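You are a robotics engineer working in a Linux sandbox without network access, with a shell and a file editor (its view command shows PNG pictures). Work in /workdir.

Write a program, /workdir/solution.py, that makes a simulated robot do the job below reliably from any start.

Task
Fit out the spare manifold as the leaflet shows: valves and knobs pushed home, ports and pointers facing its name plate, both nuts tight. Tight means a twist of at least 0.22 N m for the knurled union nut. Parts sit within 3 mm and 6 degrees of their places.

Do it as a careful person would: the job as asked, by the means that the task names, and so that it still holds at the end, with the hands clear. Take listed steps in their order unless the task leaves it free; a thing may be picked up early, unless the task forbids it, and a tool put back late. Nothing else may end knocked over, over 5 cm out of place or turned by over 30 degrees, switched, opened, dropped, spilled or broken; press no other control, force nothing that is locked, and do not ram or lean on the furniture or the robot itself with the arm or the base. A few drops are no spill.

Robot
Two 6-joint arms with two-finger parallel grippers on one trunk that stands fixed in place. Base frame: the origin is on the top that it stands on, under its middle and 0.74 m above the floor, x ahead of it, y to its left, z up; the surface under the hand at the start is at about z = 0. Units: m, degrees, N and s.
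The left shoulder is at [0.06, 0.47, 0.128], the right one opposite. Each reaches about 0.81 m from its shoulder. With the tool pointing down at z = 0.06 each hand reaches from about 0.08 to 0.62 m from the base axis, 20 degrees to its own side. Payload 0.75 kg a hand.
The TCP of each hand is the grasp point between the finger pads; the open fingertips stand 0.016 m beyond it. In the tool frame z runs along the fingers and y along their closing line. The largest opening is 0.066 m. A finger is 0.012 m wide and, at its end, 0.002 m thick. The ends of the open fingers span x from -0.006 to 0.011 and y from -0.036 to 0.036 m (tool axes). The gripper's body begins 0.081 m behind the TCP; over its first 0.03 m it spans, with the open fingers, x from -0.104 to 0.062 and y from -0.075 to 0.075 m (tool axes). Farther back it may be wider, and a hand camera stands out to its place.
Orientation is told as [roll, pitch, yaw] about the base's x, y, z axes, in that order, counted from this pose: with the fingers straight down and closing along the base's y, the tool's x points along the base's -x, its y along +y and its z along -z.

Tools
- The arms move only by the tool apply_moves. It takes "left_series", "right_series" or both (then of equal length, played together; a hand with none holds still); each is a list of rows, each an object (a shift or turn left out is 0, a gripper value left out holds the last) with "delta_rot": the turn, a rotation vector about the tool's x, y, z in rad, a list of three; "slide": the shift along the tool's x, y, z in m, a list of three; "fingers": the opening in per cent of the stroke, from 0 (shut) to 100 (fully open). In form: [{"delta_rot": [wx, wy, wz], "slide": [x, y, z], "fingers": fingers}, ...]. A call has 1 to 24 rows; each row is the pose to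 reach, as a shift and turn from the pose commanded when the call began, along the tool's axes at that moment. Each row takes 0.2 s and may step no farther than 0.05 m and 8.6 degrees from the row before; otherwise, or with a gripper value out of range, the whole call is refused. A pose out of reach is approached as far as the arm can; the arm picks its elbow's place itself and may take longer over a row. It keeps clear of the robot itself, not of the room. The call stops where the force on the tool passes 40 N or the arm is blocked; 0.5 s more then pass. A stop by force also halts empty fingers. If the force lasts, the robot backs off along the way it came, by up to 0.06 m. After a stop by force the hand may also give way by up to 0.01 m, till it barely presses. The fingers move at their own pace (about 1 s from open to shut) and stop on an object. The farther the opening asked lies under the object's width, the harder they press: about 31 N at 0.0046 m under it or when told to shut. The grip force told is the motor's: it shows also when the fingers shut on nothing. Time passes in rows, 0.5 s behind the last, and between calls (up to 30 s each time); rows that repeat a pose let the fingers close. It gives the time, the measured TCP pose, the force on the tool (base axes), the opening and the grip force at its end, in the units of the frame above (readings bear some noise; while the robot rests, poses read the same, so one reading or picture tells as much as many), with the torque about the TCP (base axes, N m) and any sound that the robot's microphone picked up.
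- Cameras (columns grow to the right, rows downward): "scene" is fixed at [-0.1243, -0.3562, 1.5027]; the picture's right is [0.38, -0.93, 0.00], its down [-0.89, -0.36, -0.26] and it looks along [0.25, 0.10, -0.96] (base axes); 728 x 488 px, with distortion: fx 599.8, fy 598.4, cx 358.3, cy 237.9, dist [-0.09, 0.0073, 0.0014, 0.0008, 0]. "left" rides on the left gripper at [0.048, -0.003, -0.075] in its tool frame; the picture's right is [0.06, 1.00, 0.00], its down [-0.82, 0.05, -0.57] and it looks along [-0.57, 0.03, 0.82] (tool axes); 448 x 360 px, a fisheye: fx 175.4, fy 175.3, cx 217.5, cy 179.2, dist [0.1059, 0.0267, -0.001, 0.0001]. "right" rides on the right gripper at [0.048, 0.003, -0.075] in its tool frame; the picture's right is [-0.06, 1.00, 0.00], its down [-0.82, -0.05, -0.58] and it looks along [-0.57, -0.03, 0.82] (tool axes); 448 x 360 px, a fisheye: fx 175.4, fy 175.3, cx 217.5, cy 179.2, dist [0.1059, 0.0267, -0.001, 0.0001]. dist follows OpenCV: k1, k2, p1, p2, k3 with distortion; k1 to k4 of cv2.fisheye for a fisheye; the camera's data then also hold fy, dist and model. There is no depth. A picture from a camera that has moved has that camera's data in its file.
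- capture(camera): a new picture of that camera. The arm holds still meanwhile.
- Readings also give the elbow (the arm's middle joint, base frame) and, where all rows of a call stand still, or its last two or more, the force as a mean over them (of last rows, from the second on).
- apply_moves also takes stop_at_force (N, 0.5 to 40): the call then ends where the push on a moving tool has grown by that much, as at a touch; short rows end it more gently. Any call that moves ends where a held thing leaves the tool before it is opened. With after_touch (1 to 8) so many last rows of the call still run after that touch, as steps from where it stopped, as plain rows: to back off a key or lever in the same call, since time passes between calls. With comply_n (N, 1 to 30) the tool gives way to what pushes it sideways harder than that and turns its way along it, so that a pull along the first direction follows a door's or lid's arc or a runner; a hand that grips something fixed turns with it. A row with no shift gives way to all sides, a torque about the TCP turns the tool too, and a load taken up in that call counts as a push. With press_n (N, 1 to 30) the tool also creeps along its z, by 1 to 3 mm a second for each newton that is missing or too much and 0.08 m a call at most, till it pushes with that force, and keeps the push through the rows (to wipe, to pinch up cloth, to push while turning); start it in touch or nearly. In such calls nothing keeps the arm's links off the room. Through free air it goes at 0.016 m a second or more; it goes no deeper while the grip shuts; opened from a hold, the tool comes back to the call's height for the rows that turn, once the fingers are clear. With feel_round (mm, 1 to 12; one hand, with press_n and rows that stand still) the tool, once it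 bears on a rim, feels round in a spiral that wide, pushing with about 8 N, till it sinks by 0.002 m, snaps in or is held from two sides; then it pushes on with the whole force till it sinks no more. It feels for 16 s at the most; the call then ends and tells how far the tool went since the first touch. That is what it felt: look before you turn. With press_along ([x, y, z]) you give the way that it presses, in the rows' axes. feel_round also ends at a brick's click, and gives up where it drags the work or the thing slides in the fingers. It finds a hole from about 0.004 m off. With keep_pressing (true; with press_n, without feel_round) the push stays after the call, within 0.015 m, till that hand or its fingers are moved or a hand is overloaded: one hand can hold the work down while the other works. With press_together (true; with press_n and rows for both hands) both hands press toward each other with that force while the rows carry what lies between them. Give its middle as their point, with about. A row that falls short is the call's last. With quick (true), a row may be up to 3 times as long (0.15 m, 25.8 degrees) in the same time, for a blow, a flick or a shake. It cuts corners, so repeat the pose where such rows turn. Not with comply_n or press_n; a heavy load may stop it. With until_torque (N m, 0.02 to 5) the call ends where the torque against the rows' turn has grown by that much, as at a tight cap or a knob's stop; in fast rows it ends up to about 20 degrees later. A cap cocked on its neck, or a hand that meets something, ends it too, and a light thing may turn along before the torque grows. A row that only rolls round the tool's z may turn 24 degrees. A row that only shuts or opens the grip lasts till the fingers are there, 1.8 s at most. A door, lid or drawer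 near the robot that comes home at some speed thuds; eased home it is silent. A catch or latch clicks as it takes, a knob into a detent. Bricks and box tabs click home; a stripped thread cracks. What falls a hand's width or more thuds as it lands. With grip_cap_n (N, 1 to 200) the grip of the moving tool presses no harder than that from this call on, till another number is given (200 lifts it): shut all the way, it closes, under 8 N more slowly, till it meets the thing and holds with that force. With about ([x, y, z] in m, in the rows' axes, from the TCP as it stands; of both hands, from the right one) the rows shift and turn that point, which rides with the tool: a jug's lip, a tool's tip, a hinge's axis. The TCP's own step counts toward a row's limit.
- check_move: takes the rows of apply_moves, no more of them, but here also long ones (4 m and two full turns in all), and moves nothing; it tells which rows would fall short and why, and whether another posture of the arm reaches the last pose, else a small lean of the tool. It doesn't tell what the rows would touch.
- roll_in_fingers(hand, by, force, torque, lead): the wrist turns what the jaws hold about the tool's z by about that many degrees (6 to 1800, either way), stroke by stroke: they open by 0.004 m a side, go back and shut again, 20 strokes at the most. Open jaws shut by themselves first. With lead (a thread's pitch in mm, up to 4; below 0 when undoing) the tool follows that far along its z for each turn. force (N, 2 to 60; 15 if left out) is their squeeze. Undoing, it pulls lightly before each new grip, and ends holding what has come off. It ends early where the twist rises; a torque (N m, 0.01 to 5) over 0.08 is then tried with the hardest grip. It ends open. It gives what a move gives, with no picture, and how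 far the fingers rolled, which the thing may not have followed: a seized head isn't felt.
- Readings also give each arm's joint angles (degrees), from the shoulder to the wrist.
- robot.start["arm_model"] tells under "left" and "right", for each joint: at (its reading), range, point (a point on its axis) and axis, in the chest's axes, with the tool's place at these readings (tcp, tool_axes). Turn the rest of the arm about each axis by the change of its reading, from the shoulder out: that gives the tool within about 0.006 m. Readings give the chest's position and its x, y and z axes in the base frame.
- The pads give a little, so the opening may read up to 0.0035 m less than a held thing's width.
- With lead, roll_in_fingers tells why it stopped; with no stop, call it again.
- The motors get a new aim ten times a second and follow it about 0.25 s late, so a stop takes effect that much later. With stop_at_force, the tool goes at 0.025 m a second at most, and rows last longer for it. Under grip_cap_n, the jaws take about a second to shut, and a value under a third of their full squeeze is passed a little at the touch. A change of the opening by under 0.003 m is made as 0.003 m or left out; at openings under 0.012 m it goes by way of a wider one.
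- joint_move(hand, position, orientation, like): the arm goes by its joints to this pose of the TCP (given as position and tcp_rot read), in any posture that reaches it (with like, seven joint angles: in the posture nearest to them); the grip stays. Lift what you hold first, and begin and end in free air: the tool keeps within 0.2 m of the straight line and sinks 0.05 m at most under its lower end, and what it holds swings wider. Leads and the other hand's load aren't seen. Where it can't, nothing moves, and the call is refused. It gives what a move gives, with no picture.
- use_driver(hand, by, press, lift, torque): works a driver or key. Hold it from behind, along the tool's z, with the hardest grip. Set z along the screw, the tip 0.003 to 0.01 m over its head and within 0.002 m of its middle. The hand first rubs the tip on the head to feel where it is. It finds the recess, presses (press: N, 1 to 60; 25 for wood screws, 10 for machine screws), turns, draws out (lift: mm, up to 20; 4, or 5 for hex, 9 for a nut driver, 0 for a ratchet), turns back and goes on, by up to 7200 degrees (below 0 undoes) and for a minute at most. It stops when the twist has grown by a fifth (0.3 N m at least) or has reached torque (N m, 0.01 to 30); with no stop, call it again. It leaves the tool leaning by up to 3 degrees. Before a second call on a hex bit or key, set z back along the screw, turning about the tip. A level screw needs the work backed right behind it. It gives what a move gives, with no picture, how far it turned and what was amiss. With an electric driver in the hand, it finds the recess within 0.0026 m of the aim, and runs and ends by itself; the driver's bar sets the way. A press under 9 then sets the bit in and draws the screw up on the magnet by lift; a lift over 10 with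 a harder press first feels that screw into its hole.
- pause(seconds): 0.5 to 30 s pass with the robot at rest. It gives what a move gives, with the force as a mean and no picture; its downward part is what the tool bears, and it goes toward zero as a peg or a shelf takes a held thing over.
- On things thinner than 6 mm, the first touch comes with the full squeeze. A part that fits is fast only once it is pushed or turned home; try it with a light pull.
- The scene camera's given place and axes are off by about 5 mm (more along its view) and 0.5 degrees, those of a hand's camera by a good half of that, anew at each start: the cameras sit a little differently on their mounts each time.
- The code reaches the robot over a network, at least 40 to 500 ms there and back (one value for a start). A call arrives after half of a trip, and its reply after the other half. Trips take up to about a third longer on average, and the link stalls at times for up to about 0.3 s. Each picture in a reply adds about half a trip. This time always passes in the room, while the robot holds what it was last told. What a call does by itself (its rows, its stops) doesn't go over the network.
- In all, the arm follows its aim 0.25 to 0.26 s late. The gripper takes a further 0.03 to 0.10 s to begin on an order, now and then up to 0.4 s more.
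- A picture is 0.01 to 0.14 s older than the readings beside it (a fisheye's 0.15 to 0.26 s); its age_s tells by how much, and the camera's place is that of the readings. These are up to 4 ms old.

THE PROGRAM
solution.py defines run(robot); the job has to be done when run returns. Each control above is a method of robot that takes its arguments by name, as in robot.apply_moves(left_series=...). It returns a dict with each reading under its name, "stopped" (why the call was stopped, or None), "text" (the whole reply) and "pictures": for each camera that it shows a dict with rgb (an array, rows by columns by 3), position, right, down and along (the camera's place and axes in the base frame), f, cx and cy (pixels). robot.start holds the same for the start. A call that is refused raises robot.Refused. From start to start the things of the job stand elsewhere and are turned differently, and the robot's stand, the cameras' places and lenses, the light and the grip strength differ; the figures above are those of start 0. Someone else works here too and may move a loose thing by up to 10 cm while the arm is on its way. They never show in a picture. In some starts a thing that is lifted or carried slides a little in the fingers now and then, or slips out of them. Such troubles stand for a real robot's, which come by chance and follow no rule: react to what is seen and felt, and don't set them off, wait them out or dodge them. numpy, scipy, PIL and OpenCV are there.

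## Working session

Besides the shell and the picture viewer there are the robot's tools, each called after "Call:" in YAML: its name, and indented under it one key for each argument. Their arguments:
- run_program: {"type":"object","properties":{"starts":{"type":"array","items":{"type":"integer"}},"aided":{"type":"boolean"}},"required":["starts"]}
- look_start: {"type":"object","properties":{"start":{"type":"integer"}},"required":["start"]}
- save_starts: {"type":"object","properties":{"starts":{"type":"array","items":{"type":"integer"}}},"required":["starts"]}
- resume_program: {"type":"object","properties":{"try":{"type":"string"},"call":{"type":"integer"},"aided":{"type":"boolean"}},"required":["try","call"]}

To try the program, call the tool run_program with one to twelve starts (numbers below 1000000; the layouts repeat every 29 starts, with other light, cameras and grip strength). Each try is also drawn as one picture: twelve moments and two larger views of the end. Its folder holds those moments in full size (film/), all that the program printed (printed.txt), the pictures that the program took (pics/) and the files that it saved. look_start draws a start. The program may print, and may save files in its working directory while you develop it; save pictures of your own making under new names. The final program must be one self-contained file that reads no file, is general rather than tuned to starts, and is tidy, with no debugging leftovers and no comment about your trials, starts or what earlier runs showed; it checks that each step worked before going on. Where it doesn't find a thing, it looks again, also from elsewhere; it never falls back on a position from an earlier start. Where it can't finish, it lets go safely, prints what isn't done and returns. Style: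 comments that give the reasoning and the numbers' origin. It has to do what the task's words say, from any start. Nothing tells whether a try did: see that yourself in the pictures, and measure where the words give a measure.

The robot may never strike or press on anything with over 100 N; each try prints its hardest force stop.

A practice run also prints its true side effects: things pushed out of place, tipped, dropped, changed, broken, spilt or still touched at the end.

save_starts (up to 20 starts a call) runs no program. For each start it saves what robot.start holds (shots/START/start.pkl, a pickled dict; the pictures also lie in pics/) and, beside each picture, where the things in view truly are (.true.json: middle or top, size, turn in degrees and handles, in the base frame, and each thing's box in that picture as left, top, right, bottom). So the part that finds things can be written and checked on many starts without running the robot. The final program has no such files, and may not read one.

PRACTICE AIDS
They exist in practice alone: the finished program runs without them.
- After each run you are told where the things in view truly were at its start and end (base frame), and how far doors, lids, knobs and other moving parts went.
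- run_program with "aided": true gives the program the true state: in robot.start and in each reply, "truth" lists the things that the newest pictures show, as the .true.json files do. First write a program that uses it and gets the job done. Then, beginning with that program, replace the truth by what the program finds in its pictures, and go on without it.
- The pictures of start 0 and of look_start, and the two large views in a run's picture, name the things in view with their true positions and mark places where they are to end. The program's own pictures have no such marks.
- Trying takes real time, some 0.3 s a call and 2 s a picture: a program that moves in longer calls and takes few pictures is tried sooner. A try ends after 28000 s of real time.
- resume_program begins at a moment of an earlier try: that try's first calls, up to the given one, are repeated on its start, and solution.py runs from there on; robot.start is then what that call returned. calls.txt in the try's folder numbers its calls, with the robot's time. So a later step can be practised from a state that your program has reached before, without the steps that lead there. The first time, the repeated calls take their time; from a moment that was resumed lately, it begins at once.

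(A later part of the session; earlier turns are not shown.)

View /workdir/runs/041_start406/film.png

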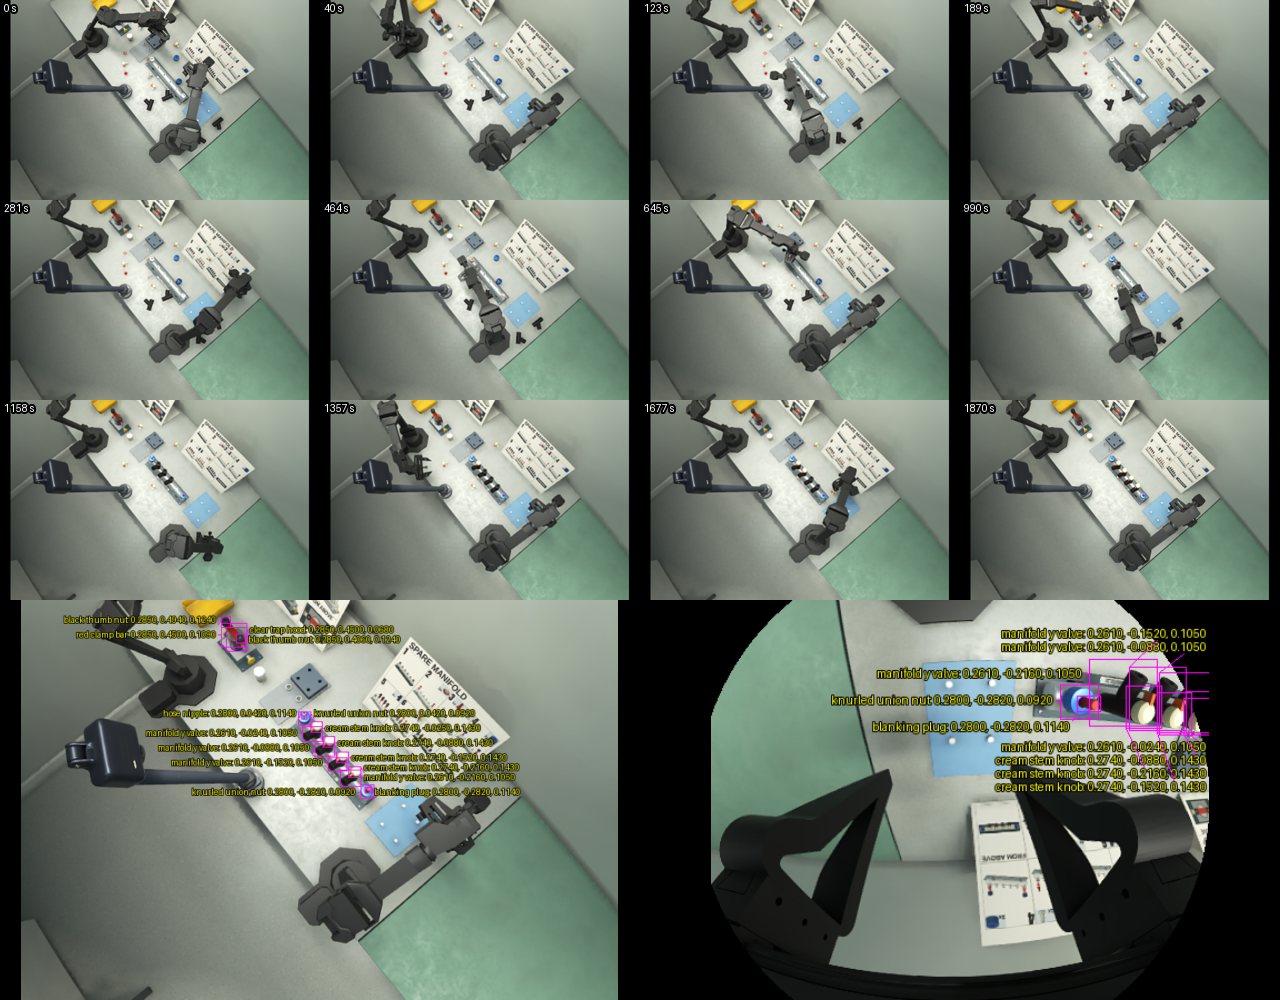

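```bash
cd /workdir; cat src/j_hand.py
```

```text
# ---------------------------------------------------------------------------------------------
# Handling a part: taking it, seeing how it sits in the fingers, and setting it down.
# ---------------------------------------------------------------------------------------------

HOVER = 14 * MM                                # a carried part stops this far above its first touch
# Where a part catches on a rim, it is tried again so far off (mm): along the line of sight, on which its place is least sure, and across.
OFFSETS = [(0, 0), (0, 0), (1.5, 0), (-1.5, 0), (0, 1.5), (0, -1.5), (3, 0), (-3, 0)]


def lose(room, part):
    """The part isn't where it was thought to be: look for it round there."""
    room.forget(part)
    room.searches = 0
    search_near(room, part.middle)
    raise Trouble(f'a {part.kind} was not where it had been seen')


def review(room, view, part):
    """Someone may have moved a part: see that those round this one are still there."""
    for other in room.parts:
        if other is not part and norm(other.middle - part.middle) < 0.15 and has_gone([view], other, room.things(other)):
            lose(room, other)


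def inspect(room, part, unlike=()):
    """Look at a loose part closely, and take over how it really lies. It gets a second look
    from another side if it shows poorly, has given trouble, or is a nut that doesn't seem to stand upright."""
    view = room.look_at(part.middle, 0.17, unlike=unlike, slant=25 * DEG)
    if view is None:
        return []
    views, others = [view, *unlike], room.things(part)
    seen = recognise(views, [], others, part)
    if (sureness(seen) < 1 or part.troubles or part.kind == 'nut' and seen.pose[2, 2] < 0.9) and not unlike:
        return inspect(room, part, views)
    if sureness(seen) < 0.7:
        lose(room, part)
    part.pose = bedded(seen, view.eye, others) if on_bench(seen) else seen.pose
    review(room, view, part)
    return views


def opening_for(arm, tool, width, things):
    """The widest opening round a part of that width that leaves the fingers as much room as a narrow one."""
    openings = width + np.linspace(WIDE, NARROW, 5)
    q = arm.solve(tool @ shift(z=-np.array([0.004, 0.015, 0.03])))
    spare = np.array([arm.room_at(q, opening, things).min() for opening in openings])
    return openings[np.argmax(spare >= min(spare[-1], 5 * MM) - 0.2 * MM)]


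def close_in(arm, tool, back):
    """From so far back along its z, bring the tool to that pose; where something is in the way, back out."""
    arm.settle(tool @ shift(z=-back), 2.5 * MM, 2)
    arm.settle(tool, 1.5 * MM, 3, pace=8 * MM)
    if arm.miss(tool) > 3.5 * MM:
        arm.adrift = True
        arm.line(tool @ shift(z=-BACK))
        raise Trouble('the fingers met something')


def let_go(arm, opening):
    arm.grip(opening)
    arm.line(arm.tool @ shift(z=-BACK), pace=12 * MM, rest=1)


def holds_well(arm, kind, grasp):
    """The pads give by up to 3.5 mm, so a part that reads narrower has tipped between them.
    As much again is allowed for a valve's rubber and a knob's bevel."""
    return -(3.5 if is_round(kind) else 7) * MM < arm.width - grasp['width'] < 4 * MM


def take(room, arm, part, grasp, views):
    """Grip the part and lift it. The last look, along the fingers, leaves little of the arm's errors between hand and part."""
    others = room.things(part)
    opening = opening_for(arm, part.pose @ grasp['pose'], grasp['width'], others)
    room.travel(arm, arm.solve(part.pose @ grasp['pose'] @ shift(z=-BACK)), opening, rest=1)
    view = room.look(arm)
    # A sight from above tells height and tilt poorly, so those are mostly kept.
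    seen = refit([view], refit([view, *views], part, others, (2, 2, 0.7), (2, 2, 5)), others, (1.5, 1.5, 0.4), (1, 1, 2))
    if sureness(seen) < 0.6:
        lose(room, part)
    part.pose, tool = seen.pose, seen.pose @ grasp['pose']
    if arm.room_at(arm.solve(tool), opening, others) < 0.5 * MM:      # keep the fingertips off what it lies on
        tool = tool @ shift(z=-1.5 * MM)
    part.failed.append(tool[:3, :3])           # till it has worked
    close_in(arm, tool, 0.032)
    arm.grip(0)
    if not holds_well(arm, part.kind, grasp):
        let_go(arm, max(opening, arm.width + NARROW))
        raise Trouble(f'the fingers did not close on the {part.kind} as planned')
    in_hand = inv(arm.tool) @ part.pose
    stopped = arm.line(shift(z=LIFT) @ arm.tool, pace=10 * MM, rest=1)
    if stopped and 'left the tool' not in stopped:
        let_go(arm, opening)
        raise Trouble(f'the {part.kind} is held fast')
    room.parts.remove(part)
    arm.load, arm.grasp, part.pose, part.failed = part, grasp, in_hand, []
    measure_load(room, arm, gain=0)            # this first sight, against the bare bench, is the best


def check_load(room, arm):
    if not holds_well(arm, arm.load.kind, arm.grasp):
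        arm.grip(0)                            # empty fingers may still be on their way
    if arm.width < 2 * MM:
        room.fallen, arm.load, room.searches = arm.load.at(arm.tool @ arm.load.pose), None, 0
        raise Trouble(f'a {room.fallen.kind} slipped out of the fingers')


def present_grasp(arm):
    return grasp_table(inv(arm.load.pose)[None], arm.grasp['width'], arm.grasp['band'])


def measure_load(room, arm, gain=1.3):
    """See how the part sits in the fingers; tells whether that is known. A lit bevel or a thing
    behind may pass for its edge, so a new pose has to match better than the old one by that gain."""
    check_load(room, arm)
    view, load, things = room.look(arm), arm.load, room.things()
    # The pads centre the band and set the axis square to the closing line; it may slide and pivot between them.
    band = load.pose @ arm.grasp['band']
    middle, axis = band[:3, 3] * (1, 0, 1), unit(band[:3, 2] * (1, 0, 1))
    pads = arm.tool @ pose(np.c_[np.cross(EY, axis), EY, axis], middle)
    guess = load.at(arm.tool @ pose(swing(band[:3, 2], axis) @ band[:3, :3], middle) @ inv(arm.grasp['band']))
    between_pads = inv(guess.pose) @ pads
    if load.kind == 'valve':                   # the grip flattens its rubber by up to 5 mm; the pads give by 0.9 mm
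        share = min((arm.width + 0.9 * MM) / arm.grasp['width'], 1)
        guess.shape = Squashed(load.shape, between_pads[:3, 3], between_pads[:3, 1], share)
    # Only a knob's pointer shows its roll; a valve's port is mostly behind a finger.
    roll = 2 if load.kind == 'knob' else 0.2

    def fitted(start, prior, mm, degrees):
        stiffness = known_to((mm, 0.3, mm), (1.5, degrees, roll * degrees), inv(between_pads))
        return rated([view], fit([view], start, stiffness, (10, 6, 3, 2), things, prior.pose), things)

    def swung(degrees):
        prior = guess.at(pads @ pitch(degrees * DEG) @ inv(between_pads))
        starts = sweep([view], prior, pads, spread_of((5, 0.3, 5), (1, 15, 8 * roll)), things)
        return [fitted(start, prior, 6, 15) for start in starts[:3]]

    still, near, slid = fitted(guess, guess, 0.1, 0.1), fitted(guess, guess, 2, 3), swung(0)
    if max(map(sureness, [near, *slid])) < (0.25 if load.kind == 'nipple' else 0.8):       # bare steel never shows well
        slid += [part for degrees in (-75, -50, -25, 25, 50, 75) for part in swung(degrees)]
    # A fit counts by the edge points that bear it out, less 2 % for each mm of slide that it stands for.
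    seen = max([near, *slid], key=lambda part: part.quality * part.count
               / (1 + 0.05 * (part is not near) + 0.02 * norm(part.skin - guess.skin).mean() / MM))
    if sureness(seen) > max(0.7, gain * sureness(still)):
        load.pose = inv(arm.tool) @ seen.pose
        return True
    return sureness(near) > 0.15               # a part in its place scores 0.2 even against a background of its own shade


def hover(room, arm, goals):
    """Bring the held part over the best of the goals and see it there; gives that goal.
    If it sits so deep in the fingers that they would touch first, it may be let go 3 mm higher."""
    things, chosen = room.things(), None
    for _ in range(4):
        exact, higher = (goals.rate(arm, present_grasp(arm), things, up)[:, 0] for up in (0, 3 * MM))
        costs = np.minimum(exact, higher + 4)
        if np.isinf(costs.min(initial=np.inf)):
            break
        if chosen is not None and np.isfinite(costs[chosen]):
            return goals.poses[chosen]
        chosen = costs.argmin()
        room.travel(arm, arm.solve(shift(z=goals.entry + HOVER) @ goals.poses[chosen] @ inv(arm.load.pose)), rest=1)
        measure_load(room, arm)
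    raise Trouble(f'the {arm.load.kind} sits in the fingers so that it cannot be set down there')


def sink(arm, tool, entry):
    """Lower the tool towards that pose in short steps; gives how far above it the tool ends. It presses
    with about 0.7 N for each mm that it is held up, and some 8 N take a part over a chamfer."""
    aim = tool
    for height in np.append(np.arange(entry - 5 * MM, 2 * MM, -7 * MM), -0.5 * MM):
        if arm.line(shift(z=height) @ aim, pace=4 * MM) or arm.tool[2, 3] - tool[2, 3] > height + 8 * MM:
            break
        if height > 20 * MM:                   # while nothing guides a nut yet, the arm's sideways drift is taken out
            aim = shift(*0.6 * np.clip((tool - arm.tool)[:2, 3], -2 * MM, 2 * MM)) @ aim
    # A nut may catch on the port's rim, and a valve or knob at a ledge in its bore, 3 to 6 mm short. It is felt past that.
    for spiral in (3, 4):
        if 3 * MM < arm.tool[2, 3] - tool[2, 3] < min(entry - 3 * MM, 12 * MM):
            arm.send([arm.aim] * 3, press_n=6, feel_round=spiral, press_along=(-arm.tool[2, :3]).tolist())
    return arm.tool[2, 3] - tool[2, 3]


def put(room, arm, goals):
    """Set the held part down at the best of the goals and let go; on the bench any touch will do."""
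    part = arm.load
    for along, across in OFFSETS:
        goal = hover(room, arm, goals)
        if goals.entry:
            # Seen from any nearer, a red plug would merge with the red ring behind it.
            gap = HOVER if is_round(part.kind) else 5 * MM
            arm.settle(shift(z=goals.entry + gap) @ goal @ inv(part.pose), 1.2 * MM, 3, rest=1)
            if not (measure_load(room, arm) and holds_well(arm, part.kind, arm.grasp)):
                raise Trouble(f'the {part.kind} has tipped between the fingers')
        sight = yaw(heading((goal - arm.tool @ arm.mount)[:3, 3]))
        tool = shift(*apply(sight, (along * MM, across * MM, 0))) @ goal @ inv(part.pose)
        arm.settle(shift(z=goals.entry + 4 * MM) @ tool, 1.5 * MM, 2)
        if (short := sink(arm, tool, goals.entry)) < goals.play:
            break
        arm.line(shift(z=goals.entry + HOVER) @ tool, pace=8 * MM)
    else:
        raise Trouble(f'the {part.kind} did not go down into its place')
    check_load(room, arm)
    opening = opening_for(arm, tool, arm.grasp['width'], room.things())
    arm.load, part.pose = None, shift(z=short) @ goal
    room.parts.append(part)
    let_go(arm, opening)
```

```bash
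cd /workdir; cat src/k_job.py
```

```text
# ---------------------------------------------------------------------------------------------
# The job: the leaflet's steps, each checked before the next.
# ---------------------------------------------------------------------------------------------

# Heights of a part's origin over the bench in mm: at its first touch; where it has gone in far enough (a valve
# or knob may bind before it is down); where it is let go; where it then rests; and when it is fast.
HEIGHTS = {'ring': (96, 99.5, 94.5, 92, 92), 'nipple': (98, 97.3, 94, 94, 94), 'plug': (98, 97.3, 94, 94, 94),
           'nut': (134, 90.3, 87, 87, 80.7), 'valve': (88.3, 78.5, 73.5, 74.1, 65.8), 'knob': (164.6, 156, 151.5, 152.2, 143.9)}
TOPS = {'valve': VALVE_LENGTH * MM, 'knob': HEAD_HEIGHT * MM}
ASKEW, ASIDE = 3.5 * DEG, 2 * MM               # the 6 degrees and 3 mm allowed, less what the pictures may be off by
SIDES = (0, 180, 15, -15, 165, -165)           # degrees; hands that close across a valve's port or a knob's pointer
PITCH, STROKE = 2 * MM, 300 * DEG              # the nuts' thread; how far the wrist turns in one grip
ELBOW_ROOM = Thing('room', Shape().bulk((-85, -230, 0), (85, 230, 50)), np.eye(4))     # no part is cleared away to here
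TIGHT = 0.36                                   # N m: the 0.22 asked, and up to 0.14 that the wrist's friction adds to the reading


class Seat:
    """A place on the manifold, and how far the work there has got."""

    def __init__(self, kind, y, name, under=None):
        self.kind, self.y, self.name, self.under = kind, y * MM, name, under
        self.entry, self.enough, self.release, self.loose, self.home = np.array(HEIGHTS[kind]) * MM
        self.part, self.pushed, self.done, self.tries = None, False, False, 0
        self.beside = np.zeros(2)              # how far off the seat's axis the part was last seen
        self.unsettled = False                 # whether a mishap here may have dislodged the part under it
        self.looked_again = False              # whether a part that seemed to sit wrongly has had its second look

    def pose_at(self, z, turned=0.0):
        """Ports and pointers face the name plate, at -x."""
        return shift(0, self.y, z) @ yaw(np.pi + turned)

    def turned(self):
        return 0.0 if is_round(self.kind) else wrap(heading(self.part.pose[:3, 0]) - np.pi)

    def lies_under(self, part):
        return not on_bench(part) and norm(part.middle[:2] - (0, self.y)) < 0.03

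    def leans(self):
        """A valve has some play on its spigot, which shows at its knob."""
        return self.kind == 'knob' and norm(self.beside) > ASIDE

    def goals(self, things):
        """The part may be set on at any turn from which it can be turned home past its neighbours."""
        poses, costs, free = self.pose_at(self.release, TURNS), np.zeros(len(TURNS)), slice(None)
        if not is_round(self.kind):
            beside = [thing for thing in things if thing.kind == self.kind and abs(thing.pose[1, 3] - self.y) > 0.02]
            touch = TURNS[gaps(placed(poses, SHAPES[self.kind].skin[:, :3]), beside).min(1) < 3 * MM]
            free = (TURNS > touch[touch < 0].max(initial=-9)) & (TURNS < touch[touch > 0].min(initial=9))
            costs = 0.1 * abs(TURNS) + 0.5 * (TURNS != 0)
        return Goals(poses[free], costs[free], self.entry - self.release, self.enough - self.release)


def make_seats():
    """In the leaflet's order; left and right as seen from the name plate's side."""
    rings = [Seat('ring', PORT_Y, 'left centring ring'), Seat('ring', -PORT_Y, 'right centring ring')]
    ends = [Seat('nipple', PORT_Y, 'hose nipple', rings[0]), Seat('plug', -PORT_Y, 'blanking plug', rings[1])]
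    nuts = [Seat('nut', PORT_Y, 'left union nut', ends[0]), Seat('nut', -PORT_Y, 'right union nut', ends[1])]
    valves = [Seat('valve', y, f'valve {n + 1}') for n, y in enumerate(SPIGOT_YS)]
    knobs = [Seat('knob', y, f'knob {n + 1}', valves[n]) for n, y in enumerate(SPIGOT_YS)]
    return rings + ends + nuts + valves + knobs


def examine(room, seat, height):
    """See from two sides that the seat's part stands on its axis, at that height or its last one; gives its true height."""
    part, others = seat.part, room.things(seat.part)
    guesses = [part.at(seat.pose_at(z, seat.turned())) for z in (height, part.pose[2, 3])]
    # A nipple or plug stands 4 mm lower if the ring under it is missing.
    lowest = seat.home - (2 if seat.loose == seat.home else 3) * MM
    highest = seat.loose + 2.5 * MM if is_round(seat.kind) else seat.enough + 1.5 * MM
    # Little shows of a part that a nut hems in, and it can't be far off the axis.
    hemmed_in = any(other.kind == 'nut' and seat.lies_under(other) for other in others)
    farthest, steepest = (7 * MM, 14 * DEG) if hemmed_in else ((5 if seat.pushed else 2.5) * MM, 7 * DEG)
    at_hand = norm(room.working.tool[:3, 3] - part.middle) < 0.15
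    views = [room.look(room.working)] if at_hand else close_views(room, part.middle, 0.15, 1)
    for _ in range(2):
        view = room.look_at(part.middle, 0.15, unlike=views, slant=50 * DEG)
        views += [view] if view else []
        seen = max((refit(views, guess, others, (2, 2, 4), (3, 3, 10), (10, 6, 3, 2)) for guess in guesses), key=sureness)
        if sureness(seen) < 0.9:
            seen = max([seen, *shaken(views, seen, others)], key=lambda fitted: fitted.quality * (1 + 0.15 * (fitted is seen)))
        seat.beside, tilt = seen.pose[:2, 3] - (0, seat.y), angle_between(seen.pose[:3, 2], EZ)
        if norm(seat.beside) < farthest and tilt < steepest and lowest < seen.pose[2, 3] < highest and sureness(seen) > 0.6:
            part.pose = seat.pose_at(seen.pose[2, 3], heading(seen.pose[:3, 0]) - np.pi)
            seat.unsettled = seat.looked_again = False
            return seen.pose[2, 3]
    if seat.pushed:                            # it has snapped on and can't have gone: the sight was poor
        part.pose, seat.beside = guesses[0].pose, np.zeros(2)
        return height
    seat.part, seat.done = None, False
    seat.unsettled = bool(seat.under) and (sureness(seen) < 0.6 or seen.pose[2, 3] < lowest)
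    if sureness(seen) < 0.6:
        lose(room, part)
    part.pose, part.troubles = seen.pose, part.troubles + 1
    raise Trouble(f'the {seat.name} does not sit right')


def set_on(room, seat, part):
    """The part should now stand loosely on the seat; for a ring, nipple or plug that is all."""
    if seat.kind == 'nut':                     # what it is to clamp must still be there
        examine(room, seat.under, seat.under.home)
    seat.part = part
    examine(room, seat, seat.loose)
    seat.done = seat.loose == seat.home


def move(room, part, planner):
    """Look at a loose part, take it and set it down as the planner says; gives the goals that it went to."""
    views = inspect(room, part)
    part.troubles += 1                         # till it has worked
    things = room.things(part)
    plan = planner(holds_of(room, part, things), things)
    if np.isinf(plan.cost):
        raise Trouble(f'no hand can take the {part.kind} and set it down')
    take(room, plan.arm, part, plan.grasp, views)
    put(room, plan.arm, plan.goals)
    part.troubles -= 1
    return plan.goals


def bring(room, seat, loose):
    """Take the handiest of the loose parts to the seat, or a stage nearer to it."""
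    def cost(part):
        things = room.things(part)
        holds = holds_of(room, part, things)
        # Parts are taken from the seat's own side first, which leaves the others to the seats still to come.
        return min(direct_plan(room, holds, goals, things).cost, taking_cost(holds) + 8) - 3 * np.sign(seat.y) * part.middle[1] + part.troubles

    goals = seat.goals(room.things())
    part = min(loose, key=cost) if len(loose) > 1 else loose[0]
    if move(room, part, lambda holds, things: plan_for(room, seat.kind, holds, goals, things)) is goals:
        set_on(room, seat, part)


def from_above(room, seat, height, opening, turns, sides=SIDES, aside=0.0):
    """Bring a hand over the seat, on one of these sides of the part, so that it can follow the part through these turns.
    Gives the arm and the tool's pose with its fingertips at that height and its z on the seat's axis, or aside of it."""
    grasps = grasp_table(yaw(np.array(sides) * DEG) @ pitch(np.pi) @ shift(-aside, 0, -TIP_Z * MM), opening - NARROW)
    poses, things = seat.pose_at(height, np.array(turns)), room.things(seat.part)
    costs = np.array([hold_costs(arm, poses, grasps, things).max(0) + 0.2 * (arm is not room.working) for arm in room.arms])
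    if np.isinf(costs.min()):
        raise Trouble(f'no hand reaches the {seat.name} from above')
    which, side = np.unravel_index((costs + 0.02 * np.arange(len(sides))).argmin(), costs.shape)
    arm, tool = room.arms[which], poses[0] @ grasps['pose'][side]
    room.travel(arm, arm.solve(tool @ shift(z=-BACK)), opening, rest=1)
    room.look(arm)
    return arm, tool


def turn_home(room, seat, sides=SIDES):
    """Turn a valve or knob by its top till it faces the name plate."""
    height, opening = seat.part.pose[2, 3], BANDS[seat.kind][0][1] * MM + WIDE
    arm, tool = from_above(room, seat, height + TOPS[seat.kind] - 14 * MM, opening, np.linspace(seat.turned(), 0, 19), sides)
    close_in(arm, tool, 0.022)
    arm.grip(0)
    arm.line(arm.tool @ yaw(seat.turned()), rest=1, until_torque=0.3)
    let_go(arm, opening)
    seat.part.pose = seat.pose_at(height)
    examine(room, seat, height)


def set_upright(room, seat):
    """Fingers that close along the lean bring a knob back onto its axis; they must keep 45 degrees off its pointer."""
    side = max((0, 45, -45), key=lambda side: abs(np.sin(heading(seat.beside) - side * DEG)))
    turn_home(room, seat, (side, side + 180))


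def push_home(room, seat):
    """Push with the fingertips, since a grip slides at about the force that is needed. On a valve they stand on either side of its bore."""
    top = seat.part.pose[2, 3] + TOPS[seat.kind]
    arm, tool = from_above(room, seat, top, 0.02 if seat.kind == 'valve' else 0.0, [0.0], aside=PAD_X * MM)
    arm.settle(tool @ shift(z=-5 * MM), 1.2 * MM, 3)
    arm.line(tool)
    for force in (12, 18, 23, 27):
        stopped = arm.send([arm.aim] * 9, press_n=force)
        snapped = 'snap' in str(room.link.readings.get('heard'))
        if stopped or snapped:
            break
    # The command has crept up to 45 mm below the tool, by an amount that isn't told.
    arm.send([arm.aim @ shift(z=-back) for back in np.arange(1, 7) * 0.016])
    seat.pushed = snapped
    seat.pushed = examine(room, seat, seat.home) < seat.home + (4 if snapped else 2) * MM
    if not seat.pushed:
        raise Trouble(f'the {seat.name} did not go home')


def run_down(arm, tool, turn):
    """One stroke of the wrist with the nut in the grip; tells whether it met a rising twist."""
    for angle in np.linspace(0, STROKE, 5)[1:]:
        goal = tool @ yaw(angle) @ shift(z=PITCH * angle / (2 * np.pi))
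        if arm.line(goal, turn=turn, until_torque=0.2) or arm.reading('ft_torque')[2] > 0.3:
            return True
    return False


def tighten(arm, tool):
    """A seated nut's twist rises by 0.04 N m a degree, so it is turned in small steps; gives the largest twist."""
    twists = []
    for angle in np.arange(3, 28, 3) * DEG:
        stopped = arm.line(tool @ yaw(angle), rest=1)
        twists.append(arm.reading('ft_torque')[2])
        if stopped or twists[-1] > TIGHT + 0.08:
            break
    return max(twists)


def screw_down(room, seat):
    """Turn the nut with the wrist, stroke by stroke, till it is tight."""
    opening = BANDS['nut'][0][1] * MM + 12 * MM
    arm, tool = from_above(room, seat, seat.loose + 5 * MM, opening, [0.0], TURNS / DEG)
    tool = tool @ yaw(-STROKE / 2 - arm.solve(tool)[5])
    if arm.room_at(arm.solve(tool @ yaw(np.linspace(0, STROKE, 21))), opening, room.things(seat.part)).min() < MM:
        raise Trouble(f'the hand has no room to turn the {seat.name}')
    room.travel(arm, arm.solve(tool @ shift(z=-BACK)), rest=1)
    room.look(arm)
    close_in(arm, tool, 0.028)
    seated, twist = False, 0.0
    for stroke in range(9):
        arm.grip(0)
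        if seated:
            seated, twist = False, tighten(arm, tool)
        else:
            # It seats after about three turns. The stop comes 0.25 s late, so from then on the wrist goes slowly.
            seated = run_down(arm, tool, (7.5 if stroke < 2 else 4) * DEG)
        if twist > TIGHT:
            break
        arm.grip(opening)
        arm.swing_to(arm.solve(tool))
        arm.settle(tool, 1.2 * MM, 3)
    let_go(arm, opening)
    height = examine(room, seat, seat.home)
    seat.done = twist > TIGHT and height < seat.home + 3 * MM
    if not seat.done:
        raise Trouble(f'the {seat.name} is not tight: {twist:.2f} N m')


def fasten(room, seat):
    """The next step for a part that stands at its seat."""
    if seat.loose == seat.home:
        set_on(room, seat, seat.part)
    elif seat.kind == 'nut':
        screw_down(room, seat)
    elif abs(seat.turned()) > ASKEW:
        turn_home(room, seat)
    elif not seat.pushed:
        push_home(room, seat)
    elif seat.leans():
        set_upright(room, seat)
    else:
        seat.done = True


def check_again(room, seats):
    """The work on its neighbours may have turned or tilted a valve or knob; its seat is then open again."""
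    for seat in seats:
        if seat.pushed:
            examine(room, seat, seat.home)
            seat.done = abs(seat.turned()) <= ASKEW and not seat.leans()


def put_aside(room, arm, seat):
    """After a trouble, put down what the hand still holds, so that it can be taken anew."""
    measure_load(room, arm)
    holds, things = [(arm, present_grasp(arm))], room.things()
    plan = staging_plan(room, arm.load.kind, holds, seat.goals(things), things)
    if np.isinf(plan.cost):
        raise Trouble(f'there is no place to put the {arm.load.kind} down')
    put(room, arm, plan.goals)


def find_fallen(room, seat):
    """A part that has slipped out lies near where that happened, unless it fell onto its seat."""
    part, room.fallen = room.fallen, None
    if part.kind == seat.kind and norm(part.pose[:2, 3] - (0, seat.y)) < 0.015:
        room.parts.append(part)
        set_on(room, seat, part)
    else:
        search_near(room, part.middle)


def in_the_way(room, loose, fitted):
    """A loose valve or knob that the hands could hardly take once the fitted ones stand on the manifold, or None.
    It must then have eight good grasps, since a millimetre of doubt may rule out the best few."""
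    for part in loose:
        near = norm(np.maximum(abs(part.middle[:2]) - (0, PORT_Y), 0)) < 0.13
        if near and not is_round(part.kind) and not part.looked_after:
            part.looked_after = True
            now, later = (taking_cost(holds_of(room, part, room.things(part) + more), 7) for more in ([], fitted))
            if later >= max(5, now + 1.5):
                return part
    return None


def clear_away(room, part):
    move(room, part, lambda holds, things: direct_plan(room, holds, free_places(room, part.kind, things + [ELBOW_ROOM]), things))


def uncover(room, seat, over):
    """Deal with the loose parts that stand over the seat. One of its own kind may sit right after all, so by turns
    it is looked at again and set on anew; otherwise the topmost is cleared away, and that is a nut if there is one."""
    own = [part for part in over if part.kind == seat.kind and not seat.part]
    seat.looked_again = not seat.looked_again
    if own and seat.looked_again:
        set_on(room, seat, own[0])
    elif own and len(over) == 1 and not seat.unsettled:
        bring(room, seat, own)
    else:
        room.searches = 0                      # it may hide a part that is missing
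        clear_away(room, max(over, key=lambda part: (part.kind == 'nut', part.middle[2])))


def advance(room, seat, seats):
    """Do what the seat needs next, from what is known now."""
    loose = [part for part in room.parts if not any(part is s.part for s in seats)]
    fitted = [Thing(s.kind, SHAPES[s.kind], s.pose_at(s.home)) for s in seats]
    mine = [part for part in loose if part.kind == seat.kind]
    if holding := [arm for arm in room.arms if arm.load]:
        put_aside(room, holding[0], seat)
    elif room.fallen:
        find_fallen(room, seat)
    elif missing(room) and room.searches < (3 if mine or seat.part else 5):
        search_again(room)
    elif over := [part for part in loose if seat.lies_under(part)]:
        uncover(room, seat, over)
    elif seat.part:
        fasten(room, seat)
    elif seat.unsettled:
        seat.unsettled = seat.under.done = False
    elif part := in_the_way(room, loose, fitted):
        clear_away(room, part)
    elif mine:
        bring(room, seat, mine)


def attempt(room, name, step, *arguments):
    """Do a step and tell whether it worked; what went wrong is printed."""
    try:
        step(room, *arguments)
    except (Trouble, room.link.robot.Refused) as trouble:
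        print(f'{name}: {trouble}')
        return False
    return True


def work(room, seats):
    """Always work at the first seat that is still open; each gets a limited number of tries."""
    while seat := next((s for s in seats if not s.done and s.tries < 16 and (s.under is None or s.under.done)), None):
        seat.tries += 1
        attempt(room, seat.name, advance, seat, seats)
```

```bash
cd /workdir; head -5 runs/041_start406/calls.txt | cut -c1-200; awk 'NR>700 && NR<900' runs/041_start406/calls.txt | cut -c1-70 | grep -i "capture" | awk '{printf "%s | ", $0} END{print ""}' | cut -c1-5000
```

```text
1 2.0 s joint_move
2 3.7 s joint_move
3 4.8 s pause
4 4.9 s capture
5 10.6 s apply_moves
706 1283.8 s capture | 708 1286.5 s capture | 712 1296.8 s capture | 720 1308.3 s capture | 722 1311.6 s capture | 724 1316.6 s capture | 732 1327.6 s capture | 735 1332.2 s capture | 738 1336.4 s capture | 743 1351.4 s capture | 745 1354.0 s capture | 747 1356.7 s capture | 749 1360.6 s capture | 751 1373.2 s capture | 753 1377.1 s capture | 755 1381.3 s capture | 758 1386.2 s capture | 761 1390.2 s capture | 763 1393.0 s capture | 765 1396.9 s capture | 767 1409.1 s capture | 769 1412.8 s capture | 771 1417.3 s capture | 773 1420.9 s capture | 775 1423.6 s capture | 777 1426.4 s capture | 779 1430.3 s capture | 781 1443.4 s capture | 783 1447.3 s capture | 785 1451.8 s capture | 787 1455.4 s capture | 789 1458.1 s capture | 791 1460.8 s capture | 793 1464.7 s capture | 795 1477.6 s capture | 797 1481.6 s capture | 799 1484.8 s capture | 801 1488.4 s capture | 803 1491.1 s capture | 805 1493.8 s capture | 807 1497.7 s capture | 809 1510.1 s capture | 811 1514.0 s capture | 813 1518.3 s capture | 816 1523.0 s capture | 818 1525.8 s capture | 820 1528.5 s capture | 822 1532.5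 s capture | 824 1545.0 s capture | 826 1548.9 s capture | 828 1553.1 s capture | 830 1556.7 s capture | 836 1563.5 s capture | 839 1569.8 s capture | 842 1572.3 s capture | 851 1583.5 s capture | 853 1586.5 s capture | 857 1597.4 s capture | 867 1611.8 s capture | 869 1615.2 s capture | 871 1620.0 s capture | 879 1630.8 s capture | 882 1635.1 s capture | 885 1638.7 s capture | 887 1646.5 s capture | 894 1654.5 s capture | 899 1669.2 s capture | 
```

```bash
cd /workdir; cat dev/v.py; python dev/v.py 041_start406 738 795 6 2>&1 | tail -3; cat src/h_survey.py
```

```text
"""v.py RUN first last [cols] [pattern]: tiles the overlays of those calls"""
import sys,glob,os,cv2,numpy as np
run,a,b=sys.argv[1],int(sys.argv[2]),int(sys.argv[3]); cols=int(sys.argv[4]) if len(sys.argv)>4 else 6; pat=sys.argv[5] if len(sys.argv)>5 else ''
fs=[f for f in sorted(glob.glob('/workdir/runs/%s/v/*%s*.png'%(run,pat))) if a<=int(os.path.basename(f)[:4])<=b][:36]
ims=[cv2.putText(cv2.imread(f),os.path.basename(f)[:-4],(3,14),0,.5,(0,0,255),1,cv2.LINE_AA) for f in fs]
while len(ims)%cols: ims.append(np.zeros_like(ims[0]))
cv2.imwrite('/tmp/a.png',np.vstack([np.hstack(ims[i:i+cols]) for i in range(0,len(ims),cols)]))
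    return _nx.concatenate(arrs, 0, dtype=dtype, casting=casting)
           ~~~~~~~~~~~~~~~^^^^^^^^^^^^^^^^^^^^^^^^^^^^^^^^^^^^^^^
ValueError: need at least one array to concatenate
# ---------------------------------------------------------------------------------------------
# The survey: where the manifold stands, how far the arms' readings are off, and what lies around.
# ---------------------------------------------------------------------------------------------

def find_manifold(view):
    """The manifold in the scene camera's picture; it is searched across all that both hands can reach."""
    fitted = []
    for x, y in itertools.product((0.24, 0.32), np.arange(-0.3, 0.3, 0.06)):
        guess = MANIFOLD.at(shift(x, y))
        if view.shows(view.project(guess.middle)):
            guess = sweep([view], guess, guess.pose, spread_of((28, 24, 12), (0.3, 0.3, 4)), count=1000)[0]
            fitted.append(fit([view], guess, known_to((30, 30, 8), (0.4, 0.4, 5)), (4, 2, 2)))
    return best_of(fitted)


def find_bench(room):
    """Park the arms, find the manifold and set up the bench frame; gives the scene camera's view."""
    for arm in room.arms:
        arm.jump_to(PARKED)
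    for _ in range(3):
        room.link.call('pause', seconds=0.5)
        view = View(room.link.picture('scene'))
        view.arms = [arm.body(with_hand=True) for arm in room.arms]
        seen = find_manifold(view)
        if seen.share > 0.45:
            break
    else:
        raise Trouble('the manifold was not found')
    base = inv(shift(*seen.pose[:2, 3]) @ yaw(heading(seen.pose[:3, 0])))
    for arm in room.arms:
        arm.base = base
    view.pose = inv(seen.pose) @ view.pose
    view.arms = [arm.body(with_hand=True) for arm in room.arms]
    mast = Thing('mast', Shape(20).lathe([(50, 0), (50, 45), (36, 70), (36, 900)]), base)
    room.fixed = [MANIFOLD, mast] + [arm.foot() for arm in room.arms]
    return view


def calibration_views(room, arm):
    """Look at the manifold's nearer half from five sides."""
    views = []
    for y, slant in ((0.1, 0), (0.14, 30), (0.05, 30), (0.12, 40), (0.08, 20)):
        view = room.look_at(np.array([0, arm.side * y, 0.09]), 0.22, [arm], views, slant * DEG)
        views += [view] if view else []
    return views


def bench_views(room, arm, distance, xs, ys, slant=0.0):
    """Look down on this arm's side of the bench, patch by patch in a zigzag."""
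    views = []
    for column, y in enumerate(np.array(ys) * arm.side):
        for x in xs[::(-1) ** column]:
            point = np.array([x, y, 0])
            ways = [norm(point - a.shoulder[:3, 3]) for a in (arm, room.other(arm))]
            tall = [thing for thing in room.fixed if thing.kind in ('mast', 'arm', 'leaflet')]
            if (y or ways[0] <= ways[1]) and gaps(point + 0.015 * EZ, tall) > 0:
                views.append(room.look_at(point, distance, [arm], slant=slant))
    return [view for view in views if view]


def survey(room):
    views = [find_bench(room)]
    # Nothing on the bench reaches up to the hands if they keep out of this, even 30 mm off their readings.
    unexplored = Shape().bulk((-400, -900, 0), (600, 1200, 160)).bulk((280, -900, 0), (600, 1200, 300))
    room.fixed.append(Thing('unexplored', unexplored, np.eye(4)))
    for arm in room.arms:
        own = calibration_views(room, arm) + bench_views(room, arm, 0.3, (-0.19, 0, 0.17), (0, 0.22, 0.44))
        for view in own:
            arm.place_camera(view)
        views += own
    room.fixed.pop()
    return views


def find_scenery(room, views):
    """Boards, leaflets and the like, each fitted to the four views that show most of it.
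    Their long edges fit at many places, so each patch of 30 by 20 mm is searched by itself."""
    for thing, (x, y, degrees) in make_scenery():
        shown = sorted(views, key=lambda view: -len(Edges(view, thing, room.fixed, gap=7.0).points))[:4]
        fitted = []
        for patch in itertools.product(np.arange(-x, x + 1, 30) * MM, np.arange(-y, y + 1, 20) * MM):
            guess = thing.at(shift(*patch) @ thing.pose)
            guess = sweep(shown, guess, shift(*guess.middle), spread_of((13, 8, 0.5), (0.1, 0.1, degrees)), room.fixed, 2000)[0]
            fitted.append(fit(shown, guess, loosely(guess, (8, 8, 1.5), (0.3, 0.3, 3)), (5, 3, 2), room.fixed))
        if best_of(fitted).share > 0.4:
            room.fixed.append(best_of(fitted))


def missing(room, kinds=COUNTS):
    """Those of the kinds of which not all parts are known."""
    known = [part.kind for part in room.parts + [arm.load for arm in room.arms if arm.load]]
    return [kind for kind in kinds if known.count(kind) < COUNTS[kind]]


def close_views(room, point, distance, count):
    views = []
    for slant in (10, 30, 30)[:count]:
        view = room.look_at(point, distance, unlike=views, slant=slant * DEG)
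        views += [view] if view else []
    return views


def search(room, views, low=(-0.32, -0.6), high=(0.38, 0.62)):
    """Find the missing parts in that area of these views; a doubtful place is looked at more closely."""
    for part in room.parts[:]:                 # what has moved one part may have moved others
        if has_gone(views, part, room.things(part)):
            room.forget(part)
    maps = {}

    def accept(part, least):
        if sureness(part) > least and missing(room, [part.kind]) and possible(part, room.things()):
            room.parts.append(part)
            room.lost = [lost for lost in room.lost if missing(room, [lost.kind])
                         and (lost.kind != part.kind or norm(lost.middle - part.middle) > 0.02)]
            for bench in maps.values():
                bench.erase(part)
            return True
        return False

    for kinds in (['valve'], ['nut'], ['knob'], ['plug', 'ring'], ['nipple']):
        again = [recognise(views, [], room.things(), lost) for lost in room.lost if lost.kind in kinds]
        doubtful = [(part, []) for part in again if not accept(part, 1)]
        for n, level in enumerate(LEVELS):
            if not missing(room, kinds):
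                break
            if level not in maps:
                maps[level] = BenchMap(views, low, high, level, room.things())
            for guesses in maps[level].guesses(missing(room, kinds)):
                part = recognise(views, guesses, room.things())
                if not accept(part, 1):
                    doubtful.append((part, guesses))
                if not missing(room, kinds) or len(doubtful) >= 5 * (n + 1):
                    break
        for part, guesses in sorted(doubtful, key=lambda pair: -sureness(pair[0]))[:4]:
            if missing(room, kinds) and sureness(part) > 0.4 and possible(part, room.things()):
                close = close_views(room, part.middle, 0.19, 2)
                accept(recognise(close, guesses, room.things(), part), 0.85)


def search_near(room, point):
    """Look for missing parts round this place; one that someone has moved is within 0.1 m."""
    height = 0.15 * (abs(point[0]) < 0.05 and abs(point[1]) < 0.2)       # the bench under the manifold can't be aimed at
    views = close_views(room, np.r_[point[:2], height], 0.25 - 0.8 * height, 3)
    search(room, views, point[:2] - 0.17, point[:2] + 0.17)


def search_again(room):
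    """Go over the whole bench anew, each time from other places and at another slant."""
    dx, dy, slant = ((0, 0.1, 0), (0.06, 0, 12), (-0.03, 0.05, 24), (0.03, 0.14, 18), (0, 0, 36))[room.searches]
    room.searches += 1
    xs, ys = np.array([-0.24, -0.09, 0.09, 0.24]) + dx, np.array([0, 0.18, 0.36]) + dy
    arms = sorted(room.arms, key=lambda arm: arm is not room.working)
    search(room, [view for arm in arms for view in bench_views(room, arm, 0.25, xs, ys, slant * DEG)])
```

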